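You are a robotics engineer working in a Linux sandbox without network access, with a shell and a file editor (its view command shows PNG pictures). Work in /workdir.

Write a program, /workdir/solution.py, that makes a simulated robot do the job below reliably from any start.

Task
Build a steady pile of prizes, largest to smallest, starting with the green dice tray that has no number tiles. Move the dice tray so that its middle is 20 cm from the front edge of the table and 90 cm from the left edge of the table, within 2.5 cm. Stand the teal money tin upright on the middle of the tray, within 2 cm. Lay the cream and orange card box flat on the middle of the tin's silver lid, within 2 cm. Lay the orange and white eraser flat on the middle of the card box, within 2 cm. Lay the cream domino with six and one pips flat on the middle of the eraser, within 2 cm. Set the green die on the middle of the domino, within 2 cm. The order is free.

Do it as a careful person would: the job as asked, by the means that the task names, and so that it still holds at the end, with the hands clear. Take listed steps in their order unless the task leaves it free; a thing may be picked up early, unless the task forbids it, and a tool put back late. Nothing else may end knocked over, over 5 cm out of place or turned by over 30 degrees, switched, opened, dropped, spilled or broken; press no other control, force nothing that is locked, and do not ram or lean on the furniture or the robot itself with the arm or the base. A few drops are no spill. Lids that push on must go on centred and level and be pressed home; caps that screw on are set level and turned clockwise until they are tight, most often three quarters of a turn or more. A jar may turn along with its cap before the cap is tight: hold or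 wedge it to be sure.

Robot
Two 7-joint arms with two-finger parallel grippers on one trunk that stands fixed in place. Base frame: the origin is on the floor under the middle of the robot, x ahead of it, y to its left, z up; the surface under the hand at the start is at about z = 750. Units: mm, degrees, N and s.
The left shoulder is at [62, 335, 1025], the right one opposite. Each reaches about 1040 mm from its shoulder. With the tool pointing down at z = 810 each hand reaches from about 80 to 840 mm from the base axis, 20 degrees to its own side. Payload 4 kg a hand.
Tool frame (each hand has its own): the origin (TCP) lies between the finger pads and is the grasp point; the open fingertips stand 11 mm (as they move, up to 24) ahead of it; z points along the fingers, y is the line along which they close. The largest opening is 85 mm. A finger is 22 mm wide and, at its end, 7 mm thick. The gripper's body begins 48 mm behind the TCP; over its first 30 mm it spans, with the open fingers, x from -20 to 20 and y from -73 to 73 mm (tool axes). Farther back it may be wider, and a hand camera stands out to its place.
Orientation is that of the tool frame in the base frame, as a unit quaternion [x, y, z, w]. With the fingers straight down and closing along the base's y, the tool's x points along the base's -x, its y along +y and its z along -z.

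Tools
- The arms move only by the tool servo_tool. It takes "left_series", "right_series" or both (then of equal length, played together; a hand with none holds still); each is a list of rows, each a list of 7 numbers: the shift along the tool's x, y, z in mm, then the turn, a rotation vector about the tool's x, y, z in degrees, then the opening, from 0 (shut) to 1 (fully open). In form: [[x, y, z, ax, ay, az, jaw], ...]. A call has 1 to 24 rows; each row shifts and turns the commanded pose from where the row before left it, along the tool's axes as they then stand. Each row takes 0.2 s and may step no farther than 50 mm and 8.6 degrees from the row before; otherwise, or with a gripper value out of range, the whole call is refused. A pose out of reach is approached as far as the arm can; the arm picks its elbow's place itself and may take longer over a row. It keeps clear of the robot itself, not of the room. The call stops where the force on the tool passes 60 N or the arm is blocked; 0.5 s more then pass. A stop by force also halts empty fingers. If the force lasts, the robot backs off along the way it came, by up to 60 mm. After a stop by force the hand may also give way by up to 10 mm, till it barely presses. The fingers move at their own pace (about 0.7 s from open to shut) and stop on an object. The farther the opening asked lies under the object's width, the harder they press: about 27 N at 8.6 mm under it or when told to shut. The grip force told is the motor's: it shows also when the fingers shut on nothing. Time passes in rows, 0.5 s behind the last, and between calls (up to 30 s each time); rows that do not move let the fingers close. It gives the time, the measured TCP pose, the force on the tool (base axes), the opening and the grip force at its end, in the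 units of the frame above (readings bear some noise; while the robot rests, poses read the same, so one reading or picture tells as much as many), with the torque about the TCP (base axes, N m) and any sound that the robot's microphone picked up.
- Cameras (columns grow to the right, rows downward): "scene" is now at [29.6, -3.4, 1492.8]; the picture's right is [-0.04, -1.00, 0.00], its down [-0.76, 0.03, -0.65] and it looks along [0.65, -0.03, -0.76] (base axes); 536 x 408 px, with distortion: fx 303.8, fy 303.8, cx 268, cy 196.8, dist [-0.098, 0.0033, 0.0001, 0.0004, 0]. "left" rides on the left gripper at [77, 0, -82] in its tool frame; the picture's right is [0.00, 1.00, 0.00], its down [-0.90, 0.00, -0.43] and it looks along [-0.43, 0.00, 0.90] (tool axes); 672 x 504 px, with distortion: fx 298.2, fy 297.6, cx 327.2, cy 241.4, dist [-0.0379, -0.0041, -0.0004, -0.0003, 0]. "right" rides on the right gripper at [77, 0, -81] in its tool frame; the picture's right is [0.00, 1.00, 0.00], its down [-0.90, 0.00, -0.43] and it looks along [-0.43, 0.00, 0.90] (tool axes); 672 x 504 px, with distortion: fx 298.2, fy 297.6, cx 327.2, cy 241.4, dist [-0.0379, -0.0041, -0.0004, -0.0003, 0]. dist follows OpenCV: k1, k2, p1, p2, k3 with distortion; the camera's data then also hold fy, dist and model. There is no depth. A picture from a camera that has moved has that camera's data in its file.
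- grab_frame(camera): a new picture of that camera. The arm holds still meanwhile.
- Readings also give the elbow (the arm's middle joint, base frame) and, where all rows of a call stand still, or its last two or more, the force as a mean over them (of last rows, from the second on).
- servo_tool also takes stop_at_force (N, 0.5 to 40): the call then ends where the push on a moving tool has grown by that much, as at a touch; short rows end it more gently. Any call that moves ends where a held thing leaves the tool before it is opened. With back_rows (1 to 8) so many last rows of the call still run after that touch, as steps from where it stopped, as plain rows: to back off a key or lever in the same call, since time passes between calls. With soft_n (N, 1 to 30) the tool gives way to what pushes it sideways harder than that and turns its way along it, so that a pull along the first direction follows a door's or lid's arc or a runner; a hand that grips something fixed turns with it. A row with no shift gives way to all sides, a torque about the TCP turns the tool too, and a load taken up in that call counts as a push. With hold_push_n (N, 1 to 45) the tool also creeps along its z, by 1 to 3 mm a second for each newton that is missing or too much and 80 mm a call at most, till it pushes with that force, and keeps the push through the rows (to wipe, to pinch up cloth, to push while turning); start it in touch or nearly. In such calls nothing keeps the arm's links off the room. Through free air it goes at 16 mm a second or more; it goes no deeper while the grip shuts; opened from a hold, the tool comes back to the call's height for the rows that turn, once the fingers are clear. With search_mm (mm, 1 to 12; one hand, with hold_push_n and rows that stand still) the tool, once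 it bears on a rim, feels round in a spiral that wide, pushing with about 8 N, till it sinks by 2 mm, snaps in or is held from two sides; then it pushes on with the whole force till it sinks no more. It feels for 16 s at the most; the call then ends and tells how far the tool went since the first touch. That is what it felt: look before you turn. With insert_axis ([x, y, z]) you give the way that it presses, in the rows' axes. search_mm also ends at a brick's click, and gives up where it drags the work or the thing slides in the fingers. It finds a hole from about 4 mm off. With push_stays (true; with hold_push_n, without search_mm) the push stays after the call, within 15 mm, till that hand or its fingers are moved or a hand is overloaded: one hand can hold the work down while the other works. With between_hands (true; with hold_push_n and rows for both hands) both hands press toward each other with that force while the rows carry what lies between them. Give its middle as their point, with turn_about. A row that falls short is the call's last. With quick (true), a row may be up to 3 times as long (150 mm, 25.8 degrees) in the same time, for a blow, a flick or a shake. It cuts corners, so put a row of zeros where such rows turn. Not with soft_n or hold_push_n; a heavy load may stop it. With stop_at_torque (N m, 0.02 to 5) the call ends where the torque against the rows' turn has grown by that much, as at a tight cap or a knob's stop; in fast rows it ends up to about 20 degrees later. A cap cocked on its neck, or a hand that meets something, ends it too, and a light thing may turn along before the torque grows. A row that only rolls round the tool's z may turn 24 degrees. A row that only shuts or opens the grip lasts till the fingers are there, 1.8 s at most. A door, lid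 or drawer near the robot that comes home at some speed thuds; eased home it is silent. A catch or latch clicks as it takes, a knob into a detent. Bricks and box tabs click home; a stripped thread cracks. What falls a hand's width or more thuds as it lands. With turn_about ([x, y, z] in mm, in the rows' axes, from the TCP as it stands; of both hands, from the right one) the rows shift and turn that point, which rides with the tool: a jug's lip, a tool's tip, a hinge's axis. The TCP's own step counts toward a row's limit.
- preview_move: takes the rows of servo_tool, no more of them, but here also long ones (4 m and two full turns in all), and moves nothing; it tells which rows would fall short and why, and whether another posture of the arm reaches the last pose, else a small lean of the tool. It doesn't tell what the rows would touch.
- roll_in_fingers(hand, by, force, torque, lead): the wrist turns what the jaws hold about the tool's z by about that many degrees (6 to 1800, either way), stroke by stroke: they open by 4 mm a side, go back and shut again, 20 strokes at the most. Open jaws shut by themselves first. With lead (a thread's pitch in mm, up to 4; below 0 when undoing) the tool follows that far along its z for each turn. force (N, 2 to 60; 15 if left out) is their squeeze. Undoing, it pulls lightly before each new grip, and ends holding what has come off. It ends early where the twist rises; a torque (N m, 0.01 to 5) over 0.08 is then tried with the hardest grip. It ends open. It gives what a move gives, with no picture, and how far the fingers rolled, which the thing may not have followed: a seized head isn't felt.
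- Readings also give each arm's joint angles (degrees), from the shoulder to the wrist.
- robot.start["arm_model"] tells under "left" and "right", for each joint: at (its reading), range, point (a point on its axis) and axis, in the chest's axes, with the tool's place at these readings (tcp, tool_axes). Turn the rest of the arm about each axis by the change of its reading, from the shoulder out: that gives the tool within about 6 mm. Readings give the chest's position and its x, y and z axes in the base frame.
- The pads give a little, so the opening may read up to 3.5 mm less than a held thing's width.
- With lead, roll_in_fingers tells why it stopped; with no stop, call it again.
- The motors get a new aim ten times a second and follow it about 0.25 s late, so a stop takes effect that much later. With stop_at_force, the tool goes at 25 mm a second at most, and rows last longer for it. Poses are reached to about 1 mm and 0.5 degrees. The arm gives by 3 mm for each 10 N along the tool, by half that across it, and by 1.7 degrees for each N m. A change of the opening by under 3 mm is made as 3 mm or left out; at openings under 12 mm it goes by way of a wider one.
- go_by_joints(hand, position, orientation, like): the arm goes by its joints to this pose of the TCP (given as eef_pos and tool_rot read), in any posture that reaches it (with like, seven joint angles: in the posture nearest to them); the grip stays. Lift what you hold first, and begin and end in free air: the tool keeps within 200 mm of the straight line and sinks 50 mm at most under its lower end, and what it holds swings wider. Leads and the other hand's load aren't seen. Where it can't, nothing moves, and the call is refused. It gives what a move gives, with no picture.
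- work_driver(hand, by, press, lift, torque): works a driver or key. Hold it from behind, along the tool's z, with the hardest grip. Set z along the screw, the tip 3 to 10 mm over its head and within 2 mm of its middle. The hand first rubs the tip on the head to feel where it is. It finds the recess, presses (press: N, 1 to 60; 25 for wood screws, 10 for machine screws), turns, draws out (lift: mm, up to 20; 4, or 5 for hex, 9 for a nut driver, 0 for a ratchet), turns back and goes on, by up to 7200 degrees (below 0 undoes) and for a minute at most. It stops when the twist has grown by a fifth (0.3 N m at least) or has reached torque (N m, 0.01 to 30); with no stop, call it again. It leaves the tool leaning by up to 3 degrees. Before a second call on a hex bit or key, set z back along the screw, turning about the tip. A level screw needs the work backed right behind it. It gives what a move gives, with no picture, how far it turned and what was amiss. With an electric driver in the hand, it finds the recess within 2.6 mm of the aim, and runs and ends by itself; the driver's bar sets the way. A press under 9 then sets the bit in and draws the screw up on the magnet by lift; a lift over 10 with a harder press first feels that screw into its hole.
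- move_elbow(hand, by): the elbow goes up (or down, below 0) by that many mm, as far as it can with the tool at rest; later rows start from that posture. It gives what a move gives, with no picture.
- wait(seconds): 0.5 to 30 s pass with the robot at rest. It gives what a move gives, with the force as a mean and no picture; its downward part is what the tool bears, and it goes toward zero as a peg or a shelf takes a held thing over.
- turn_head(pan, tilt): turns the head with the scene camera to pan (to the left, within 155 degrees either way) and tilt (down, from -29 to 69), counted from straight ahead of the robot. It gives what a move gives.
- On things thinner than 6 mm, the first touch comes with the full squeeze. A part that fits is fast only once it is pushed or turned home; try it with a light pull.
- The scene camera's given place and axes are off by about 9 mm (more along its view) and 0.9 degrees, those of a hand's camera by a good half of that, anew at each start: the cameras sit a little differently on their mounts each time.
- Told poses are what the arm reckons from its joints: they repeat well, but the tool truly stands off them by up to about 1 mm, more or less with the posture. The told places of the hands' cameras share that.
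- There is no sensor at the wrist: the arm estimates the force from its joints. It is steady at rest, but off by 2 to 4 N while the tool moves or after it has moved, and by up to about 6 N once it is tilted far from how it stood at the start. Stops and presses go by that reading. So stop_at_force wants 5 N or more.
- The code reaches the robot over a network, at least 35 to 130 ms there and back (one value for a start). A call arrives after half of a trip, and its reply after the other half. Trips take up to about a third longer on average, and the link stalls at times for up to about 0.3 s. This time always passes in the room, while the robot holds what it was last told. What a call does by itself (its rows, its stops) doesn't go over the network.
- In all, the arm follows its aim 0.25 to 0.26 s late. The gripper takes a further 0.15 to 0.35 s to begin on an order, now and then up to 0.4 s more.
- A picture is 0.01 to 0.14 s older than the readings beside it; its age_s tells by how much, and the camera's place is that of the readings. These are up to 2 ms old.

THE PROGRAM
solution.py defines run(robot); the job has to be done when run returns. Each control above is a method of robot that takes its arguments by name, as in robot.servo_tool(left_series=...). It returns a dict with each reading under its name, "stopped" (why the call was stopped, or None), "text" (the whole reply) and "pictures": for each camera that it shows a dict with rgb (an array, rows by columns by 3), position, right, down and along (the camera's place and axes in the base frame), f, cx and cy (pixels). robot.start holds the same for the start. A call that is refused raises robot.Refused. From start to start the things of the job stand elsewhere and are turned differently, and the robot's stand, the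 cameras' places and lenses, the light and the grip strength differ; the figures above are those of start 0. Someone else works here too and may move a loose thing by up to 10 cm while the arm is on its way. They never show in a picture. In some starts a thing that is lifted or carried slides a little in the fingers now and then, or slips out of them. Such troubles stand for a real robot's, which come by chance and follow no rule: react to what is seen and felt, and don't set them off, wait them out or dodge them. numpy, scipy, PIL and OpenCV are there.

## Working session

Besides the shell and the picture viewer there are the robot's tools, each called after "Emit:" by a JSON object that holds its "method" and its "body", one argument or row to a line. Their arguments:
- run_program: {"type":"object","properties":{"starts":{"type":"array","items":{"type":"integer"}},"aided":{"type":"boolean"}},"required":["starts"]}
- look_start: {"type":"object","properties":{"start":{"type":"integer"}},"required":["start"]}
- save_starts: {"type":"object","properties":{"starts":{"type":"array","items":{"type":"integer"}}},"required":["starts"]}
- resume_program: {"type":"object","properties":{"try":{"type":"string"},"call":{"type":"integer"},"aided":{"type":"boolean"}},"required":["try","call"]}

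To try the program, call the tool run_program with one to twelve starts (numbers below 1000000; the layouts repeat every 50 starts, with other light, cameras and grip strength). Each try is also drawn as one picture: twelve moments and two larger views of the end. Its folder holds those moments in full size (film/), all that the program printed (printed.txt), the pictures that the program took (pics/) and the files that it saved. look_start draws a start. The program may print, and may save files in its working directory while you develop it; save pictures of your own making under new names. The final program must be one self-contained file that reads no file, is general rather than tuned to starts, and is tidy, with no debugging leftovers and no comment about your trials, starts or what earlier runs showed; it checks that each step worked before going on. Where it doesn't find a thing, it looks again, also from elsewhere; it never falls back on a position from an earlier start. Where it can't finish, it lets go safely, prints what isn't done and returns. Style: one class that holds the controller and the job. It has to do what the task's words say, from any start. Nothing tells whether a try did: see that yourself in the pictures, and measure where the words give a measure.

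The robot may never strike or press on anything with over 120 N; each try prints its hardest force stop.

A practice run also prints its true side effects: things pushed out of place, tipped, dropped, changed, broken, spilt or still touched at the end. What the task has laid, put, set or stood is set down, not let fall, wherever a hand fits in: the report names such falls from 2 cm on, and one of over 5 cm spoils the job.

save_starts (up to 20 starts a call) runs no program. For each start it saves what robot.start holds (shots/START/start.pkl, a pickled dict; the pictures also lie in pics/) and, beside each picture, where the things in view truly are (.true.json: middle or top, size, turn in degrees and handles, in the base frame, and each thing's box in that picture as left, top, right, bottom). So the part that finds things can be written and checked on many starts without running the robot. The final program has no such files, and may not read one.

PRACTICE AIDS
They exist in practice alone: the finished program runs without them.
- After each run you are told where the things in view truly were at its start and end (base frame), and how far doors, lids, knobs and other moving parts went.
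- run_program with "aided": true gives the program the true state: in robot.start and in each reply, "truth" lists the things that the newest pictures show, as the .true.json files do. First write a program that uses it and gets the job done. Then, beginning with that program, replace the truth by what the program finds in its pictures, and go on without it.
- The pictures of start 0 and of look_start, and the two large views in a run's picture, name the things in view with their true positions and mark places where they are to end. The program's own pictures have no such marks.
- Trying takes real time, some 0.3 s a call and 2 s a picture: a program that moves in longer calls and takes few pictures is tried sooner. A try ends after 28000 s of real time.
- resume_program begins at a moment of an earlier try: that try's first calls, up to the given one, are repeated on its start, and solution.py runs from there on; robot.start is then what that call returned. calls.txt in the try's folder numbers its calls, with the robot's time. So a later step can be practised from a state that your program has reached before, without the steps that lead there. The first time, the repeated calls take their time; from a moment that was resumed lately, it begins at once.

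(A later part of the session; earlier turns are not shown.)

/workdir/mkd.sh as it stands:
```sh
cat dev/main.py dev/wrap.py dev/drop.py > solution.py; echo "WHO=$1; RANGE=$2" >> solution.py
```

Emit:
{"method": "run_program", "body": {
  "starts": [200,220,223,217,211,214],
  "aided": true
}}

```text
start 200: the program ran to its end; ended at 643 s after 353 calls; force stops 0; side effects: none; picture: runs/026_start200/film.png
truly, at the start (base frame, mm): dice tray middle [601.0, 150.0, 769.0], turned -90.0 degrees; table front top [565.0, -50.0, 750.0], turned -90.0 degrees; money tin middle [570.0, -272.0, 793.0], turned -90.0 degrees; dice tray top [601.0, 150.0, 756.0], turned -92.0 degrees; card box middle [719.0, -416.0, 760.0], turned -90.0 degrees; money tin lid middle [570.0, -272.0, 835.0], turned -90.0 degrees; eraser middle [866.0, -177.0, 756.0], turned -90.0 degrees; domino middle [786.0, 320.0, 754.0], turned -90.0 degrees; green die middle [967.0, -263.0, 758.0], turned 16.0 degrees; card box tongue middle [668.0, -416.0, 769.0], turned to -7.1 degrees (shut 0.0, open 95.0); card box left tab middle [673.0, -388.0, 760.0], turned to 80.0 degrees (shut 90.0, open 95.0); dice tower middle [630.0, -710.0, 865.0], turned -90.0 degrees; paper drawer middle [628.0, -600.0, 643.0], slid to 0.0 (shut 0.0, open 300.0)
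truly, at the end (base frame, mm): dice tray middle [616.0, -50.0, 769.0], turned -90.0 degrees; table front top [565.0, -50.0, 750.0], turned -90.0 degrees; money tin middle [616.0, -49.0, 799.0], turned -90.0 degrees; dice tray top [616.0, -50.0, 756.0], turned -92.0 degrees; card box middle [617.0, -48.0, 857.0], turned -90.0 degrees; money tin lid middle [616.0, -49.0, 841.0], turned -90.0 degrees; eraser middle [617.0, -48.0, 872.0], turned -90.0 degrees; domino middle [617.0, -48.0, 882.0], turned -91.0 degrees; green die middle [617.0, -49.0, 894.0], turned -1.0 degrees
truly, parts that move: card box tongue turns from 0 (shut) to 95 (open) degrees: -7.1 at the start, -7.1 to -5.3 on the way, -5.3 at the end; card box left tab turns from 90 (shut) to 95 (open) degrees: 80 at the start, 80 to 80 on the way, 80 at the end; paper drawer slides from 0 (shut) to 300 (open) mm: 0 at the start, 0 to 0 on the way, 0 at the end; card box flap turns from 0 (shut) to 90 (open) degrees: 38.8 at the start, 38.8 to 43.2 on the way, 42.6 at the end; folded card leaf turns from -50 (shut) to 120 (open) degrees: 0.6 at the start, 0.6 to 0.6 on the way, 0.6 at the end; dice drawer slides from 0 (shut) to 300 (open) mm: 0 at the start, 0 to 0 on the way, 0 at the end; card box right tab turns from 90 (shut) to 95 (open) degrees: 80 at the start, 80 to 80 on the way, 80 at the end
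The pile is built.
DROP card box 75 at [ 13. -82.  41.] tilt 59; transferfail card box; miss card box v28; m; m; m; m; UPSET card box v32 True; aside money tin; via money tin; aside card box; via card box

start 220: the program ran to its end; ended at 475 s after 272 calls; force stops 0; side effects: none; picture: runs/026_start220/film.png
truly, at the start (base frame, mm): dice tray middle [519.0, 235.0, 769.0], turned -90.0 degrees; table front top [465.0, 50.0, 750.0], turned -90.0 degrees; money tin middle [426.0, -202.0, 793.0], turned -90.0 degrees; dice tray top [519.0, 235.0, 756.0], turned -92.0 degrees; card box middle [871.0, -270.0, 760.0], turned -90.0 degrees; money tin lid middle [426.0, -202.0, 835.0], turned -90.0 degrees; eraser middle [723.0, 21.0, 756.0], turned -90.0 degrees; domino middle [677.0, 327.0, 754.0], turned -90.0 degrees; green die middle [733.0, -91.0, 758.0], turned -176.0 degrees; folded card leaf middle [801.0, 203.0, 764.0], turned to 0.6 degrees (shut -50.0, open 120.0); pen cap middle [800.0, 174.0, 756.0], turned 77.0 degrees; folded card middle [808.0, 201.0, 750.0], turned -104.0 degrees; black sketch pen middle [809.0, 231.0, 755.0], turned 77.0 degrees; blue die middle [811.0, 77.0, 759.0], turned -83.0 degrees; dice tower middle [530.0, -610.0, 865.0], turned -90.0 degrees; blue die middle [812.0, 58.0, 759.0], turned -86.0 degrees
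truly, at the end (base frame, mm): dice tray middle [517.0, 50.0, 769.0], turned -90.0 degrees; table front top [465.0, 50.0, 750.0], turned -90.0 degrees; money tin middle [517.0, 53.0, 799.0], turned -90.0 degrees; dice tray top [517.0, 50.0, 756.0], turned -92.0 degrees; card box middle [515.0, 53.0, 857.0], turned -90.0 degrees; money tin lid middle [517.0, 53.0, 841.0], turned -90.0 degrees; eraser middle [514.0, 53.0, 872.0], turned -90.0 degrees; domino middle [513.0, 54.0, 882.0], turned -92.0 degrees; green die middle [514.0, 54.0, 894.0], turned 179.0 degrees; dice tower middle [530.0, -610.0, 865.0], turned -90.0 degrees; score pad middle [450.0, -762.0, 754.0], turned -93.0 degrees
truly, parts that move: folded card leaf turns from -50 (shut) to 120 (open) degrees: 0.6 at the start, 0.6 to 0.6 on the way, 0.6 at the end; dice cage turns from 0 (shut) to 180 (open) degrees: 0 at the start, 0 to 0 on the way, 0 at the end; card box tongue turns from 0 (shut) to 95 (open) degrees: -7.1 at the start, -7.5 to -6.4 on the way, -6.6 at the end; card box flap turns from 0 (shut) to 90 (open) degrees: 38.8 at the start, 31.3 to 40.6 on the way, 40.6 at the end; card box left tab turns from 90 (shut) to 95 (open) degrees: 80 at the start, 80 to 80 on the way, 80 at the end; number nine tile turns from 0 (shut) to 118 (open) degrees: -0 at the start, -0 to -0 on the way, -0 at the end; number eight tile turns from 0 (shut) to 118 (open) degrees: -0 at the start, -0 to -0 on the way, -0 at the end; number seven tile turns from 0 (shut) to 118 (open) degrees: -0 at the start, -0 to -0 on the way, -0 at the end
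The pile is built.
DROP card box 128 at [125. -86.  32.] tilt 31; transferfail card box; miss card box v28; STOP stopped in row 7 (left hand): the held thing left ; transferfail eraser

start 223: the program ran to its end; ended at 1048 s after 595 calls; force stops 0; side effects: none; picture: runs/026_start223/film.png
truly, at the start (base frame, mm): dice tray middle [564.0, 297.0, 769.0], turned -90.0 degrees; table front top [465.0, 0.0, 750.0], turned -90.0 degrees; money tin middle [352.0, -301.0, 793.0], turned -90.0 degrees; dice tray top [564.0, 297.0, 756.0], turned -92.0 degrees; card box middle [594.0, -178.0, 760.0], turned -90.0 degrees; money tin lid middle [352.0, -301.0, 835.0], turned -90.0 degrees; eraser middle [741.0, 19.0, 756.0], turned -90.0 degrees; domino middle [872.0, 116.0, 754.0], turned -90.0 degrees; green die middle [730.0, -156.0, 758.0], turned 88.0 degrees; card box tongue middle [543.0, -178.0, 769.0], turned to -7.1 degrees (shut 0.0, open 95.0); card box flap middle [542.0, -178.0, 758.0], turned to 38.8 degrees (shut 0.0, open 90.0); card box left tab middle [548.0, -150.0, 760.0], turned to 80.0 degrees (shut 90.0, open 95.0); folded card leaf middle [801.0, 153.0, 764.0], turned to 0.6 degrees (shut -50.0, open 120.0); pen cap middle [800.0, 124.0, 756.0], turned 77.0 degrees; black sketch pen middle [809.0, 181.0, 755.0], turned 77.0 degrees; folded card middle [808.0, 151.0, 750.0], turned -104.0 degrees
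truly, at the end (base frame, mm): dice tray middle [526.0, -4.0, 769.0], turned -89.0 degrees; table front top [465.0, 0.0, 750.0], turned -90.0 degrees; money tin middle [526.0, -5.0, 799.0], turned -89.0 degrees; dice tray top [526.0, -4.0, 756.0], turned -91.0 degrees; card box middle [528.0, -3.0, 857.0], turned -89.0 degrees; money tin lid middle [526.0, -5.0, 841.0], turned -89.0 degrees; eraser middle [528.0, -3.0, 872.0], turned -89.0 degrees; domino middle [529.0, -2.0, 882.0], turned -88.0 degrees; green die middle [528.0, -3.0, 894.0], turned 93.0 degrees; dice tower middle [530.0, -660.0, 865.0], turned -90.0 degrees; white die middle [635.0, 645.0, 758.0], turned -40.0 degrees
truly, parts that move: card box tongue turns from 0 (shut) to 95 (open) degrees: -7.1 at the start, -7.5 to 9.8 on the way, 9.5 at the end; card box flap turns from 0 (shut) to 90 (open) degrees: 38.8 at the start, 38.8 to 45.7 on the way, 41.5 at the end; card box left tab turns from 90 (shut) to 95 (open) degrees: 80 at the start, 80 to 82.4 on the way, 82.4 at the end; folded card leaf turns from -50 (shut) to 120 (open) degrees: 0.6 at the start, 0.6 to 0.6 on the way, 0.6 at the end; card box right tab turns from 90 (shut) to 95 (open) degrees: 80 at the start, 80 to 80 on the way, 80 at the end; dice cage turns from 0 (shut) to 180 (open) degrees: 0 at the start, 0 to 0 on the way, 0 at the end; number nine tile turns from 0 (shut) to 118 (open) degrees: -0 at the start, -0 to -0 on the way, -0 at the end; number eight tile turns from 0 (shut) to 118 (open) degrees: -0 at the start, -0 to -0 on the way, -0 at the end
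The pile is built.
DROP card box 119 at [  46. -109.   48.] tilt 0; transferfail card box; miss card box v28; m; m; m; m; UPSET card box v32 True; aside money tin; via money tin; aside card box; miss card box v38; m; m; m; m; UPSET card box v42 True; slide card box; miss card box v43; m; m; m; m; UPSET card box v47 True; slide card box; miss card box v48; m; m; m; m; UPSET card box v52 True; slide card box; miss card box v53; m; m; m; m; UPSET card box v57 True; slide card box; miss card box v58; m; m; m; m; UPSET card box v62 True; slide card box; miss card box v63; m; m; m; m; UPSET card box v67 True; slide card box; via card box; STOP stopped in row 13 (left hand): the held thing left; transferfail domino

start 217: the program ran to its end; ended at 511 s after 267 calls; force stops 0; side effects: none; picture: runs/026_start217/film.png
truly, at the start (base frame, mm): dice tray middle [474.0, 218.0, 769.0], turned -90.0 degrees; table front top [515.0, 50.0, 750.0], turned -90.0 degrees; money tin middle [607.0, -188.0, 793.0], turned -90.0 degrees; dice tray top [474.0, 218.0, 756.0], turned -92.0 degrees; card box middle [907.0, -253.0, 760.0], turned -90.0 degrees; money tin lid middle [607.0, -188.0, 835.0], turned -90.0 degrees; eraser middle [842.0, -139.0, 756.0], turned -90.0 degrees; domino middle [692.0, 296.0, 754.0], turned -90.0 degrees; green die middle [909.0, -98.0, 758.0], turned -147.0 degrees; card box tongue middle [857.0, -253.0, 769.0], turned to -7.1 degrees (shut 0.0, open 95.0)
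truly, at the end (base frame, mm): dice tray middle [565.0, 54.0, 769.0], turned -90.0 degrees; table front top [515.0, 50.0, 750.0], turned -90.0 degrees; money tin middle [566.0, 56.0, 799.0], turned -90.0 degrees; dice tray top [565.0, 54.0, 756.0], turned -92.0 degrees; card box middle [561.0, 56.0, 857.0], turned -90.0 degrees; money tin lid middle [566.0, 56.0, 841.0], turned -90.0 degrees; eraser middle [560.0, 57.0, 872.0], turned -90.0 degrees; domino middle [561.0, 56.0, 882.0], turned -91.0 degrees; green die middle [560.0, 56.0, 894.0], turned 179.0 degrees; dice tower middle [580.0, -610.0, 865.0], turned -90.0 degrees
truly, parts that move: card box tongue turns from 0 (shut) to 95 (open) degrees: -7.1 at the start, -7.1 to -5.2 on the way, -5.2 at the end; dice cage turns from 0 (shut) to 180 (open) degrees: 0 at the start, 0 to 0 on the way, 0 at the end; paper drawer slides from 0 (shut) to 300 (open) mm: 0 at the start, 0 to 0 on the way, 0 at the end; card box flap turns from 0 (shut) to 90 (open) degrees: 38.8 at the start, 36.1 to 41.7 on the way, 41.6 at the end; number nine tile turns from 0 (shut) to 118 (open) degrees: -0 at the start, -0 to -0 on the way, -0 at the end; folded card leaf turns from -50 (shut) to 120 (open) degrees: 0.6 at the start, 0.6 to 0.6 on the way, 0.6 at the end; dice drawer slides from 0 (shut) to 300 (open) mm: 0 at the start, 0 to 0 on the way, 0 at the end; card box left tab turns from 90 (shut) to 95 (open) degrees: 80 at the start, 80 to 80 on the way, 80 at the end
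The pile is built.
pickfail dice tray; DROP card box 120 at [124. -71.  32.] tilt 31; transferfail card box; miss card box v31

start 211: the program ran to its end; ended at 496 s after 264 calls; force stops 0; side effects: none; picture: runs/026_start211/film.png
truly, at the start (base frame, mm): dice tray middle [594.0, 301.0, 769.0], turned -90.0 degrees; table front top [465.0, 0.0, 750.0], turned -90.0 degrees; money tin middle [595.0, -183.0, 793.0], turned -90.0 degrees; dice tray top [594.0, 301.0, 756.0], turned -92.0 degrees; card box middle [739.0, -421.0, 760.0], turned -90.0 degrees; money tin lid middle [595.0, -183.0, 835.0], turned -90.0 degrees; eraser middle [864.0, 121.0, 756.0], turned -90.0 degrees; domino middle [748.0, 269.0, 754.0], turned -90.0 degrees; green die middle [804.0, -344.0, 758.0], turned -9.0 degrees; card box tongue middle [688.0, -421.0, 769.0], turned to -7.1 degrees (shut 0.0, open 95.0); card box left tab middle [693.0, -393.0, 760.0], turned to 80.0 degrees (shut 90.0, open 95.0); card box flap middle [687.0, -421.0, 758.0], turned to 38.8 degrees (shut 0.0, open 90.0); dice tower middle [530.0, -660.0, 865.0], turned -90.0 degrees; folded card leaf middle [801.0, 153.0, 764.0], turned to 0.6 degrees (shut -50.0, open 120.0); pen cap middle [800.0, 124.0, 756.0], turned 77.0 degrees; black sketch pen middle [809.0, 181.0, 755.0], turned 77.0 degrees
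truly, at the end (base frame, mm): dice tray middle [517.0, 2.0, 769.0], turned -90.0 degrees; table front top [465.0, 0.0, 750.0], turned -90.0 degrees; money tin middle [517.0, 3.0, 799.0], turned -90.0 degrees; dice tray top [517.0, 2.0, 756.0], turned -92.0 degrees; card box middle [517.0, 4.0, 857.0], turned -90.0 degrees; money tin lid middle [517.0, 3.0, 841.0], turned -90.0 degrees; eraser middle [520.0, 6.0, 872.0], turned -90.0 degrees; domino middle [519.0, 7.0, 882.0], turned -89.0 degrees; green die middle [518.0, 6.0, 894.0], turned 1.0 degrees; dice tower middle [530.0, -660.0, 865.0], turned -90.0 degrees; white die middle [635.0, 645.0, 758.0], turned -40.0 degrees
truly, parts that move: card box tongue turns from 0 (shut) to 95 (open) degrees: -7.1 at the start, -7.1 to -5.2 on the way, -5.2 at the end; card box left tab turns from 90 (shut) to 95 (open) degrees: 80 at the start, 80 to 80 on the way, 80 at the end; card box flap turns from 0 (shut) to 90 (open) degrees: 38.8 at the start, 38.8 to 40.7 on the way, 40.7 at the end; folded card leaf turns from -50 (shut) to 120 (open) degrees: 0.6 at the start, 0.6 to 0.6 on the way, 0.6 at the end; paper drawer slides from 0 (shut) to 300 (open) mm: 0 at the start, 0 to 0 on the way, 0 at the end; dice cage turns from 0 (shut) to 180 (open) degrees: 0 at the start, 0 to 0 on the way, 0 at the end; number nine tile turns from 0 (shut) to 118 (open) degrees: -0 at the start, -0 to -0 on the way, -0 at the end; number eight tile turns from 0 (shut) to 118 (open) degrees: -0 at the start, -0 to -0 on the way, -0 at the end
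The pile is built.
DROP card box 60 at [ 30. -52. 107.] tilt 0; transferfail card box; via card box

start 214: the program ran to its end; ended at 846 s after 482 calls; force stops 0; side effects: none; picture: runs/026_start214/film.png
truly, at the start (base frame, mm): dice tray middle [468.0, 222.0, 769.0], turned -90.0 degrees; table front top [365.0, 50.0, 750.0], turned -90.0 degrees; money tin middle [273.0, -186.0, 793.0], turned -90.0 degrees; dice tray top [468.0, 222.0, 756.0], turned -92.0 degrees; card box middle [714.0, -417.0, 760.0], turned -90.0 degrees; money tin lid middle [273.0, -186.0, 835.0], turned -90.0 degrees; eraser middle [606.0, 94.0, 756.0], turned -90.0 degrees; domino middle [752.0, 392.0, 754.0], turned -90.0 degrees; green die middle [769.0, -55.0, 758.0], turned 165.0 degrees; card box left tab middle [668.0, -389.0, 760.0], turned to 80.0 degrees (shut 90.0, open 95.0); card box tongue middle [663.0, -417.0, 769.0], turned to -7.1 degrees (shut 0.0, open 95.0); folded card leaf middle [701.0, 203.0, 764.0], turned to 0.6 degrees (shut -50.0, open 120.0); pen cap middle [700.0, 174.0, 756.0], turned 77.0 degrees; blue die middle [711.0, 77.0, 759.0], turned -83.0 degrees; blue die middle [712.0, 58.0, 759.0], turned -86.0 degrees; dice tower middle [430.0, -610.0, 865.0], turned -90.0 degrees
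truly, at the end (base frame, mm): dice tray middle [418.0, 51.0, 769.0], turned -90.0 degrees; table front top [365.0, 50.0, 750.0], turned -90.0 degrees; money tin middle [421.0, 47.0, 799.0], turned -90.0 degrees; dice tray top [418.0, 51.0, 756.0], turned -92.0 degrees; card box middle [423.0, 46.0, 857.0], turned 90.0 degrees; money tin lid middle [421.0, 47.0, 841.0], turned -90.0 degrees; eraser middle [424.0, 47.0, 872.0], turned -90.0 degrees; domino middle [423.0, 47.0, 882.0], turned -91.0 degrees; green die middle [421.0, 45.0, 894.0], turned 179.0 degrees; dice tower middle [430.0, -610.0, 865.0], turned -90.0 degrees; white die middle [535.0, 695.0, 758.0], turned -40.0 degrees; coin middle [485.0, -722.0, 751.0], turned -10.0 degrees; sand glass middle [550.0, -770.0, 812.0], turned -90.0 degrees; coin middle [460.0, -750.0, 751.0], turned -90.0 degrees; white die middle [500.0, 750.0, 758.0], turned -78.0 degrees; score pad middle [350.0, -762.0, 754.0], turned -93.0 degrees
truly, parts that move: card box left tab turns from 90 (shut) to 95 (open) degrees: 80 at the start, 80 to 80 on the way, 80 at the end; card box tongue turns from 0 (shut) to 95 (open) degrees: -7.1 at the start, -15.9 to -1.6 on the way, -1.6 at the end; folded card leaf turns from -50 (shut) to 120 (open) degrees: 0.6 at the start, 0.6 to 0.6 on the way, 0.6 at the end; dice cage turns from 0 (shut) to 180 (open) degrees: 0 at the start, 0 to 0 on the way, 0 at the end; card box flap turns from 0 (shut) to 90 (open) degrees: 38.8 at the start, 26.1 to 41.4 on the way, 36.4 at the end; number nine tile turns from 0 (shut) to 118 (open) degrees: -0 at the start, -0 to -0 on the way, -0 at the end; number eight tile turns from 0 (shut) to 118 (open) degrees: -0 at the start, -0 to -0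 on the way, -0 at the end; number seven tile turns from 0 (shut) to 118 (open) degrees: -0 at the start, -0 to -0 on the way, -0 at the end
The pile is built.
pickfail dice tray; DROP card box 79 at [ 31. -88.  34.] tilt 145; transferfail card box; miss card box v31; m; m; m; m; UPSET card box v35 True; aside money tin; via money tin; aside card box; miss card box v41; m; m; m; m; UPSET card box v45 True; slide card box; miss card box v46; m; m; m; m; UPSET card box v50 True; slide card box; via card box; off dice tray; off dice tray
```

```bash
cd /workdir && cp dev/main.py dev/main_v5.py; grep -E "^(upset|slide|aside|grasp|DROP|transfer|pick|lies)" runs/026_start223/log.txt | sed -e "s/'size'.*'yaw'/../" -e 's/array//g' -e 's/  */ /g'| cut -c1-260 | sed -n 8,45p; echo; grep -E "^(upset|slide|aside|grasp|DROP|transfer|pick|lies|spot dice)" runs/026_start214/log.txt | sed -e "s/'size'.*'yaw'/../" -e 's/array//g' -e 's/  */ /g'| cut -c1-230 | sed -n 14,70p
```

```text
lies money tin True [-2.5 -0.8 0. ]
grasp card box right (0, 0, 0, 68) yaw 0 tilt 0 gap 85.0 cost 28 risk 0 [ 593.1 -179.1 750. 0. ] [513.5 0.2 846. 0. ]
pick card box True
DROP card box 119 {'name': 'card box', 'centre': [562.0, -108.0, 798.0], ..: -90.0, 'tilt': 0, 'foot_top_z': [788.0, 808.0]}
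transfer card box False
upset card box v 32 [ 552.3 -109.6 756. -3. ] {'name': 'card box', 'centre': [562.0, -108.0, 798.0], ..: -90.0, 'tilt': 0, 'foot_top_z': [788.0, 808.0]}
aside money tin
grasp money tin left (0, 0, 90, 75) yaw 270 tilt 0 gap 85.0 cost 37 risk 0 [516. 0.2 756. 0. ] [642.5 257.5 750. 0. ]
pick money tin True
transfer money tin True
aside card box
upset card box v 42 [ 552.3 -108.9 756. 1.2] {'name': 'card box', 'centre': [562.0, -108.0, 798.0], ..: -90.0, 'tilt': 0, 'foot_top_z': [788.0, 808.0]}
slide card box inf ('right', 30, 0, 0, ([ 552.3, -108.9, 789.6, 1.2]), ([551.2, -53.9, 789.6, 1.2]))
upset card box v 47 [544.2 -69.2 756. 4. ] {'name': 'card box', 'centre': [561.0, -73.0, 782.0], ..: -93.0, 'tilt': 22, 'foot_top_z': [756.0, 808.0]}
slide card box inf ('right', 30, 0, 0, ([544.2, -69.2, 789.6, 4. ]), ([513.4, -23.6, 789.6, 4. ]))
upset card box v 52 [559.2 -73.9 756. -10.4] {'name': 'card box', 'centre': [572.0, -75.0, 784.0], ..: -90.0, 'tilt': 24, 'foot_top_z': [756.0, 811.0]}
slide card box inf ('right', 15, 0, 0, ([559.2, -73.9, 789.6, -10.4]), ([517.4, -38.3, 789.6, -10.4]))
upset card box v 57 [561. -77.6 756. -8.8] {'name': 'card box', 'centre': [575.0, -79.0, 784.0], ..: -89.0, 'tilt': 24, 'foot_top_z': [756.0, 812.0]}
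slide card box inf ('right', 75, 0, 0, ([561. , -77.6, 789.6, -8.8]), ([518.2, -43.1, 789.6, -8.8]))
upset card box v 62 [562.5 -78.3 756. -9.7] {'name': 'card box', 'centre': [576.0, -79.0, 783.0], ..: -89.0, 'tilt': 23, 'foot_top_z': [756.0, 810.0]}
slide card box inf ('left', 330, 5, 0, ([562.5, -78.3, 789.6, -9.7]), ([520.2, -43.2, 789.6, -9.7]))
upset card box v 67 [566. -79.7 756. -6.3] {'name': 'card box', 'centre': [577.0, -80.0, 783.0], ..: -89.0, 'tilt': 22, 'foot_top_z': [756.0, 810.0]}
slide card box inf ('right', 30, 10, 0, ([566. , -79.7, 789.6, -6.3]), ([521.6, -47.1, 789.6, -6.3]))
grasp card box right (0, 0, 0, 68) yaw 0 tilt 0 gap 85.0 cost 27 risk 0 [531.8 -54.7 756. -1. ] [ 640. -270. 750. 0.]
pick card box True
transfer card box True
lies money tin False [114.2 260.5 -6. ]
lies dice tray True [ 9.3 -5.3 0. ]
grasp money tin left (0, 0, 90, 75) yaw 270 tilt 0 gap 85.0 cost 37 risk 0 [640.8 257.5 750. 0. ] [525.3 -4.3 756. 1. ]
pick money tin True
transfer money tin True
lies money tin True [ 0. -0.8 0. ]
lies card box False [ 115.5 -264.8 -96. ]
lies money tin True [1.7 0. 0. ]
grasp card box right (0, 0, 0, 68) yaw 0 tilt 0 gap 85.0 cost 28 risk 0 [ 640.8 -270. 750. 0. ] [527. -4.3 846. 1. ]
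pick card box True
transfer card box True
lies card box True [1.7 0.8 0. ]

lies dice tray True [-1.3 -1.3 0. ]
grasp money tin left (0, 0, 90, 75) yaw 270 tilt 0 gap 85.0 cost 28 risk 0 [ 273.6 -186.9 750. 0. ] [418.7 49.7 756. 0. ]
pick money tin True
transfer money tin True
spot dice tray v 25 [418.7 49.7 750. 0. ] [(0.83, 750)] err [ 0.7 -0.3 0. ] ([418.0, 50.0, 769.0], 0)
lies money tin True [ 0.8 -1.7 0. ]
grasp card box right (0, 0, 0, 68) yaw 0 tilt 0 gap 85.0 cost 30 risk 0 [ 716.3 -417.5 750. 0. ] [419.5 48. 846. 0. ]
pick card box True
DROP card box 79 {'name': 'card box', 'centre': [451.0, -37.0, 784.0], ..: 87.0, 'tilt': 145, 'foot_top_z': [756.0, 811.0]}
transfer card box False
upset card box v 35 [458.3 -40.2 756. 16. ] {'name': 'card box', 'centre': [451.0, -37.0, 784.0], ..: 87.0, 'tilt': 145, 'foot_top_z': [756.0, 811.0]}
aside money tin
spot dice tray v 36 [420. 52.3 750. 0. ] [(0.6, 750)] err [2. 2.3 0. ] ([418.0, 50.0, 769.0], 0)
grasp money tin right (0, 0, 90, 75) yaw 90 tilt 0 gap 85.0 cost 34 risk 0 [421.2 48.8 756. 0. ] [ 640. -125. 750. 0.]
pick money tin True
transfer money tin True
aside card box
upset card box v 45 [450.9 -31.7 756. -2.4] {'name': 'card box', 'centre': [450.0, -37.0, 784.0], ..: 87.0, 'tilt': 145, 'foot_top_z': [756.0, 811.0]}
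slide card box inf ('right', 45, 0, 0, ([450.9, -31.7, 789.6, -2.4]), ([425.5, 17. , 789.6, -2.4]))
upset card box v 50 [429.2 19.8 756. 2. ] {'name': 'card box', 'centre': [429.0, 19.0, 768.0], ..: 92.0, 'tilt': 178, 'foot_top_z': [756.0, 780.0]}
slide card box inf ('left', 315, 0, 0, ([429.2, 19.8, 789.6, 2. ]), ([427.2, 74.7, 789.6, 2. ]))
spot dice tray v 51 [393.3 95. 750. 1. ] [(0.78, 750)] err [ 1.3 -1. 0. ] ([392.0, 96.0, 769.0], 0)
grasp card box right (0, 0, 0, 68) yaw 0 tilt 0 gap 85.0 cost 27 risk 0 [433.3 57.3 756. 0. ] [ 642.5 -325. 750. 0. ]
pick card box True
transfer card box True
lies money tin False [ 249.2 -223.3 -6. ]
spot dice tray v 57 [394.7 96.3 750. 1. ] [(0.82, 750)] err [2.7 0.3 0. ] ([392.0, 96.0, 769.0], 0)
lies dice tray False [-25.3 45.3 0. ]
spot dice tray v 58 [394.7 96.3 750. 1. ] [(0.82, 750)] err [2.7 0.3 0. ] ([392.0, 96.0, 769.0], 0)
lies dice tray False [-25.3 45.3 0. ]
grasp dice tray left (0, 115, 0, 8) yaw 0 tilt 0 gap 32 cost 30 risk 0 [394.7 96.3 750. 1. ] [420. 51. 750. 0.]
spot dice tray v 59 [393.3 95. 750. 1. ] [(0.79, 750)] err [ 1.3 -1. 0. ] ([392.0, 96.0, 769.0], 0)
spot dice tray v 60 [393.3 95. 750. 1. ] [(0.75, 750)] err [ 1.3 -1. 0. ] ([392.0, 96.0, 769.0], 0)
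spot dice tray v 61 [393.3 95. 750. 1. ] [(0.69, 750)] err [ 1.3 -1. 0. ] ([392.0, 96.0, 769.0], 0)
pick dice tray True
transfer dice tray True
spot dice tray v 62 [420. 49.7 750. 0. ] [(0.82, 750)] err [ 2. -1.3 0. ] ([418.0, 51.0, 769.0], 0)
lies dice tray True [ 0. -1.3 0. ]
lies money tin False [ 220.8 -178.8 -6. ]
spot dice tray v 64 [420. 51. 750. 0.] [(0.82, 750)] err [2. 0. 0.] ([418.0, 51.0, 769.0], 0)
lies dice tray True [0. 0. 0.]
grasp money tin right (0, 0, 90, 75) yaw 90 tilt 0 gap 85.0 cost 34 risk 0 [ 640.8 -129.2 750. 0. ] [420. 51. 756. 0.]
pick money tin True
transfer money tin True
spot dice tray v 68 [421.3 52.3 750. 0. ] [(0.83, 750)] err [3.3 1.3 0. ] ([418.0, 51.0, 769.0], 0)
lies money tin True [ 3.3 -4.2 0. ]
lies card box False [ 221.7 -371.8 -96. ]
spot dice tray v 70 [421.3 52.3 750. 0. ] [(0.82, 750)] err [3.3 1.3 0. ] ([418.0, 51.0, 769.0], 0)
lies money tin True [ 3.3 -3.3 0. ]
grasp card box right (0, 0, 0, 68) yaw 0 tilt 0 gap 85.0 cost 27 risk 0 [ 645. -325. 750. 0.] [423.3 47.7 846. 0. ]
pick card box True
transfer card box True
spot dice tray v 74 [421.3 52.3 750. 0. ] [(0.79, 750)] err [3.3 1.3 0. ] ([418.0, 51.0, 769.0], 0)
lies card box True [ 1.7 -0.8 0. ]
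grasp eraser left (0, 0, 0, 62) yaw 0 tilt 0 gap 85.0 cost 28 risk 0 [608.7 94.5 750. 0. ] [425. 46.8 866. 0. ]
pick eraser True
transfer eraser True
```

```bash
cd /workdir && sh mkd.sh "('eraser',)" "(50,125)"
```

```text
(no output)
```

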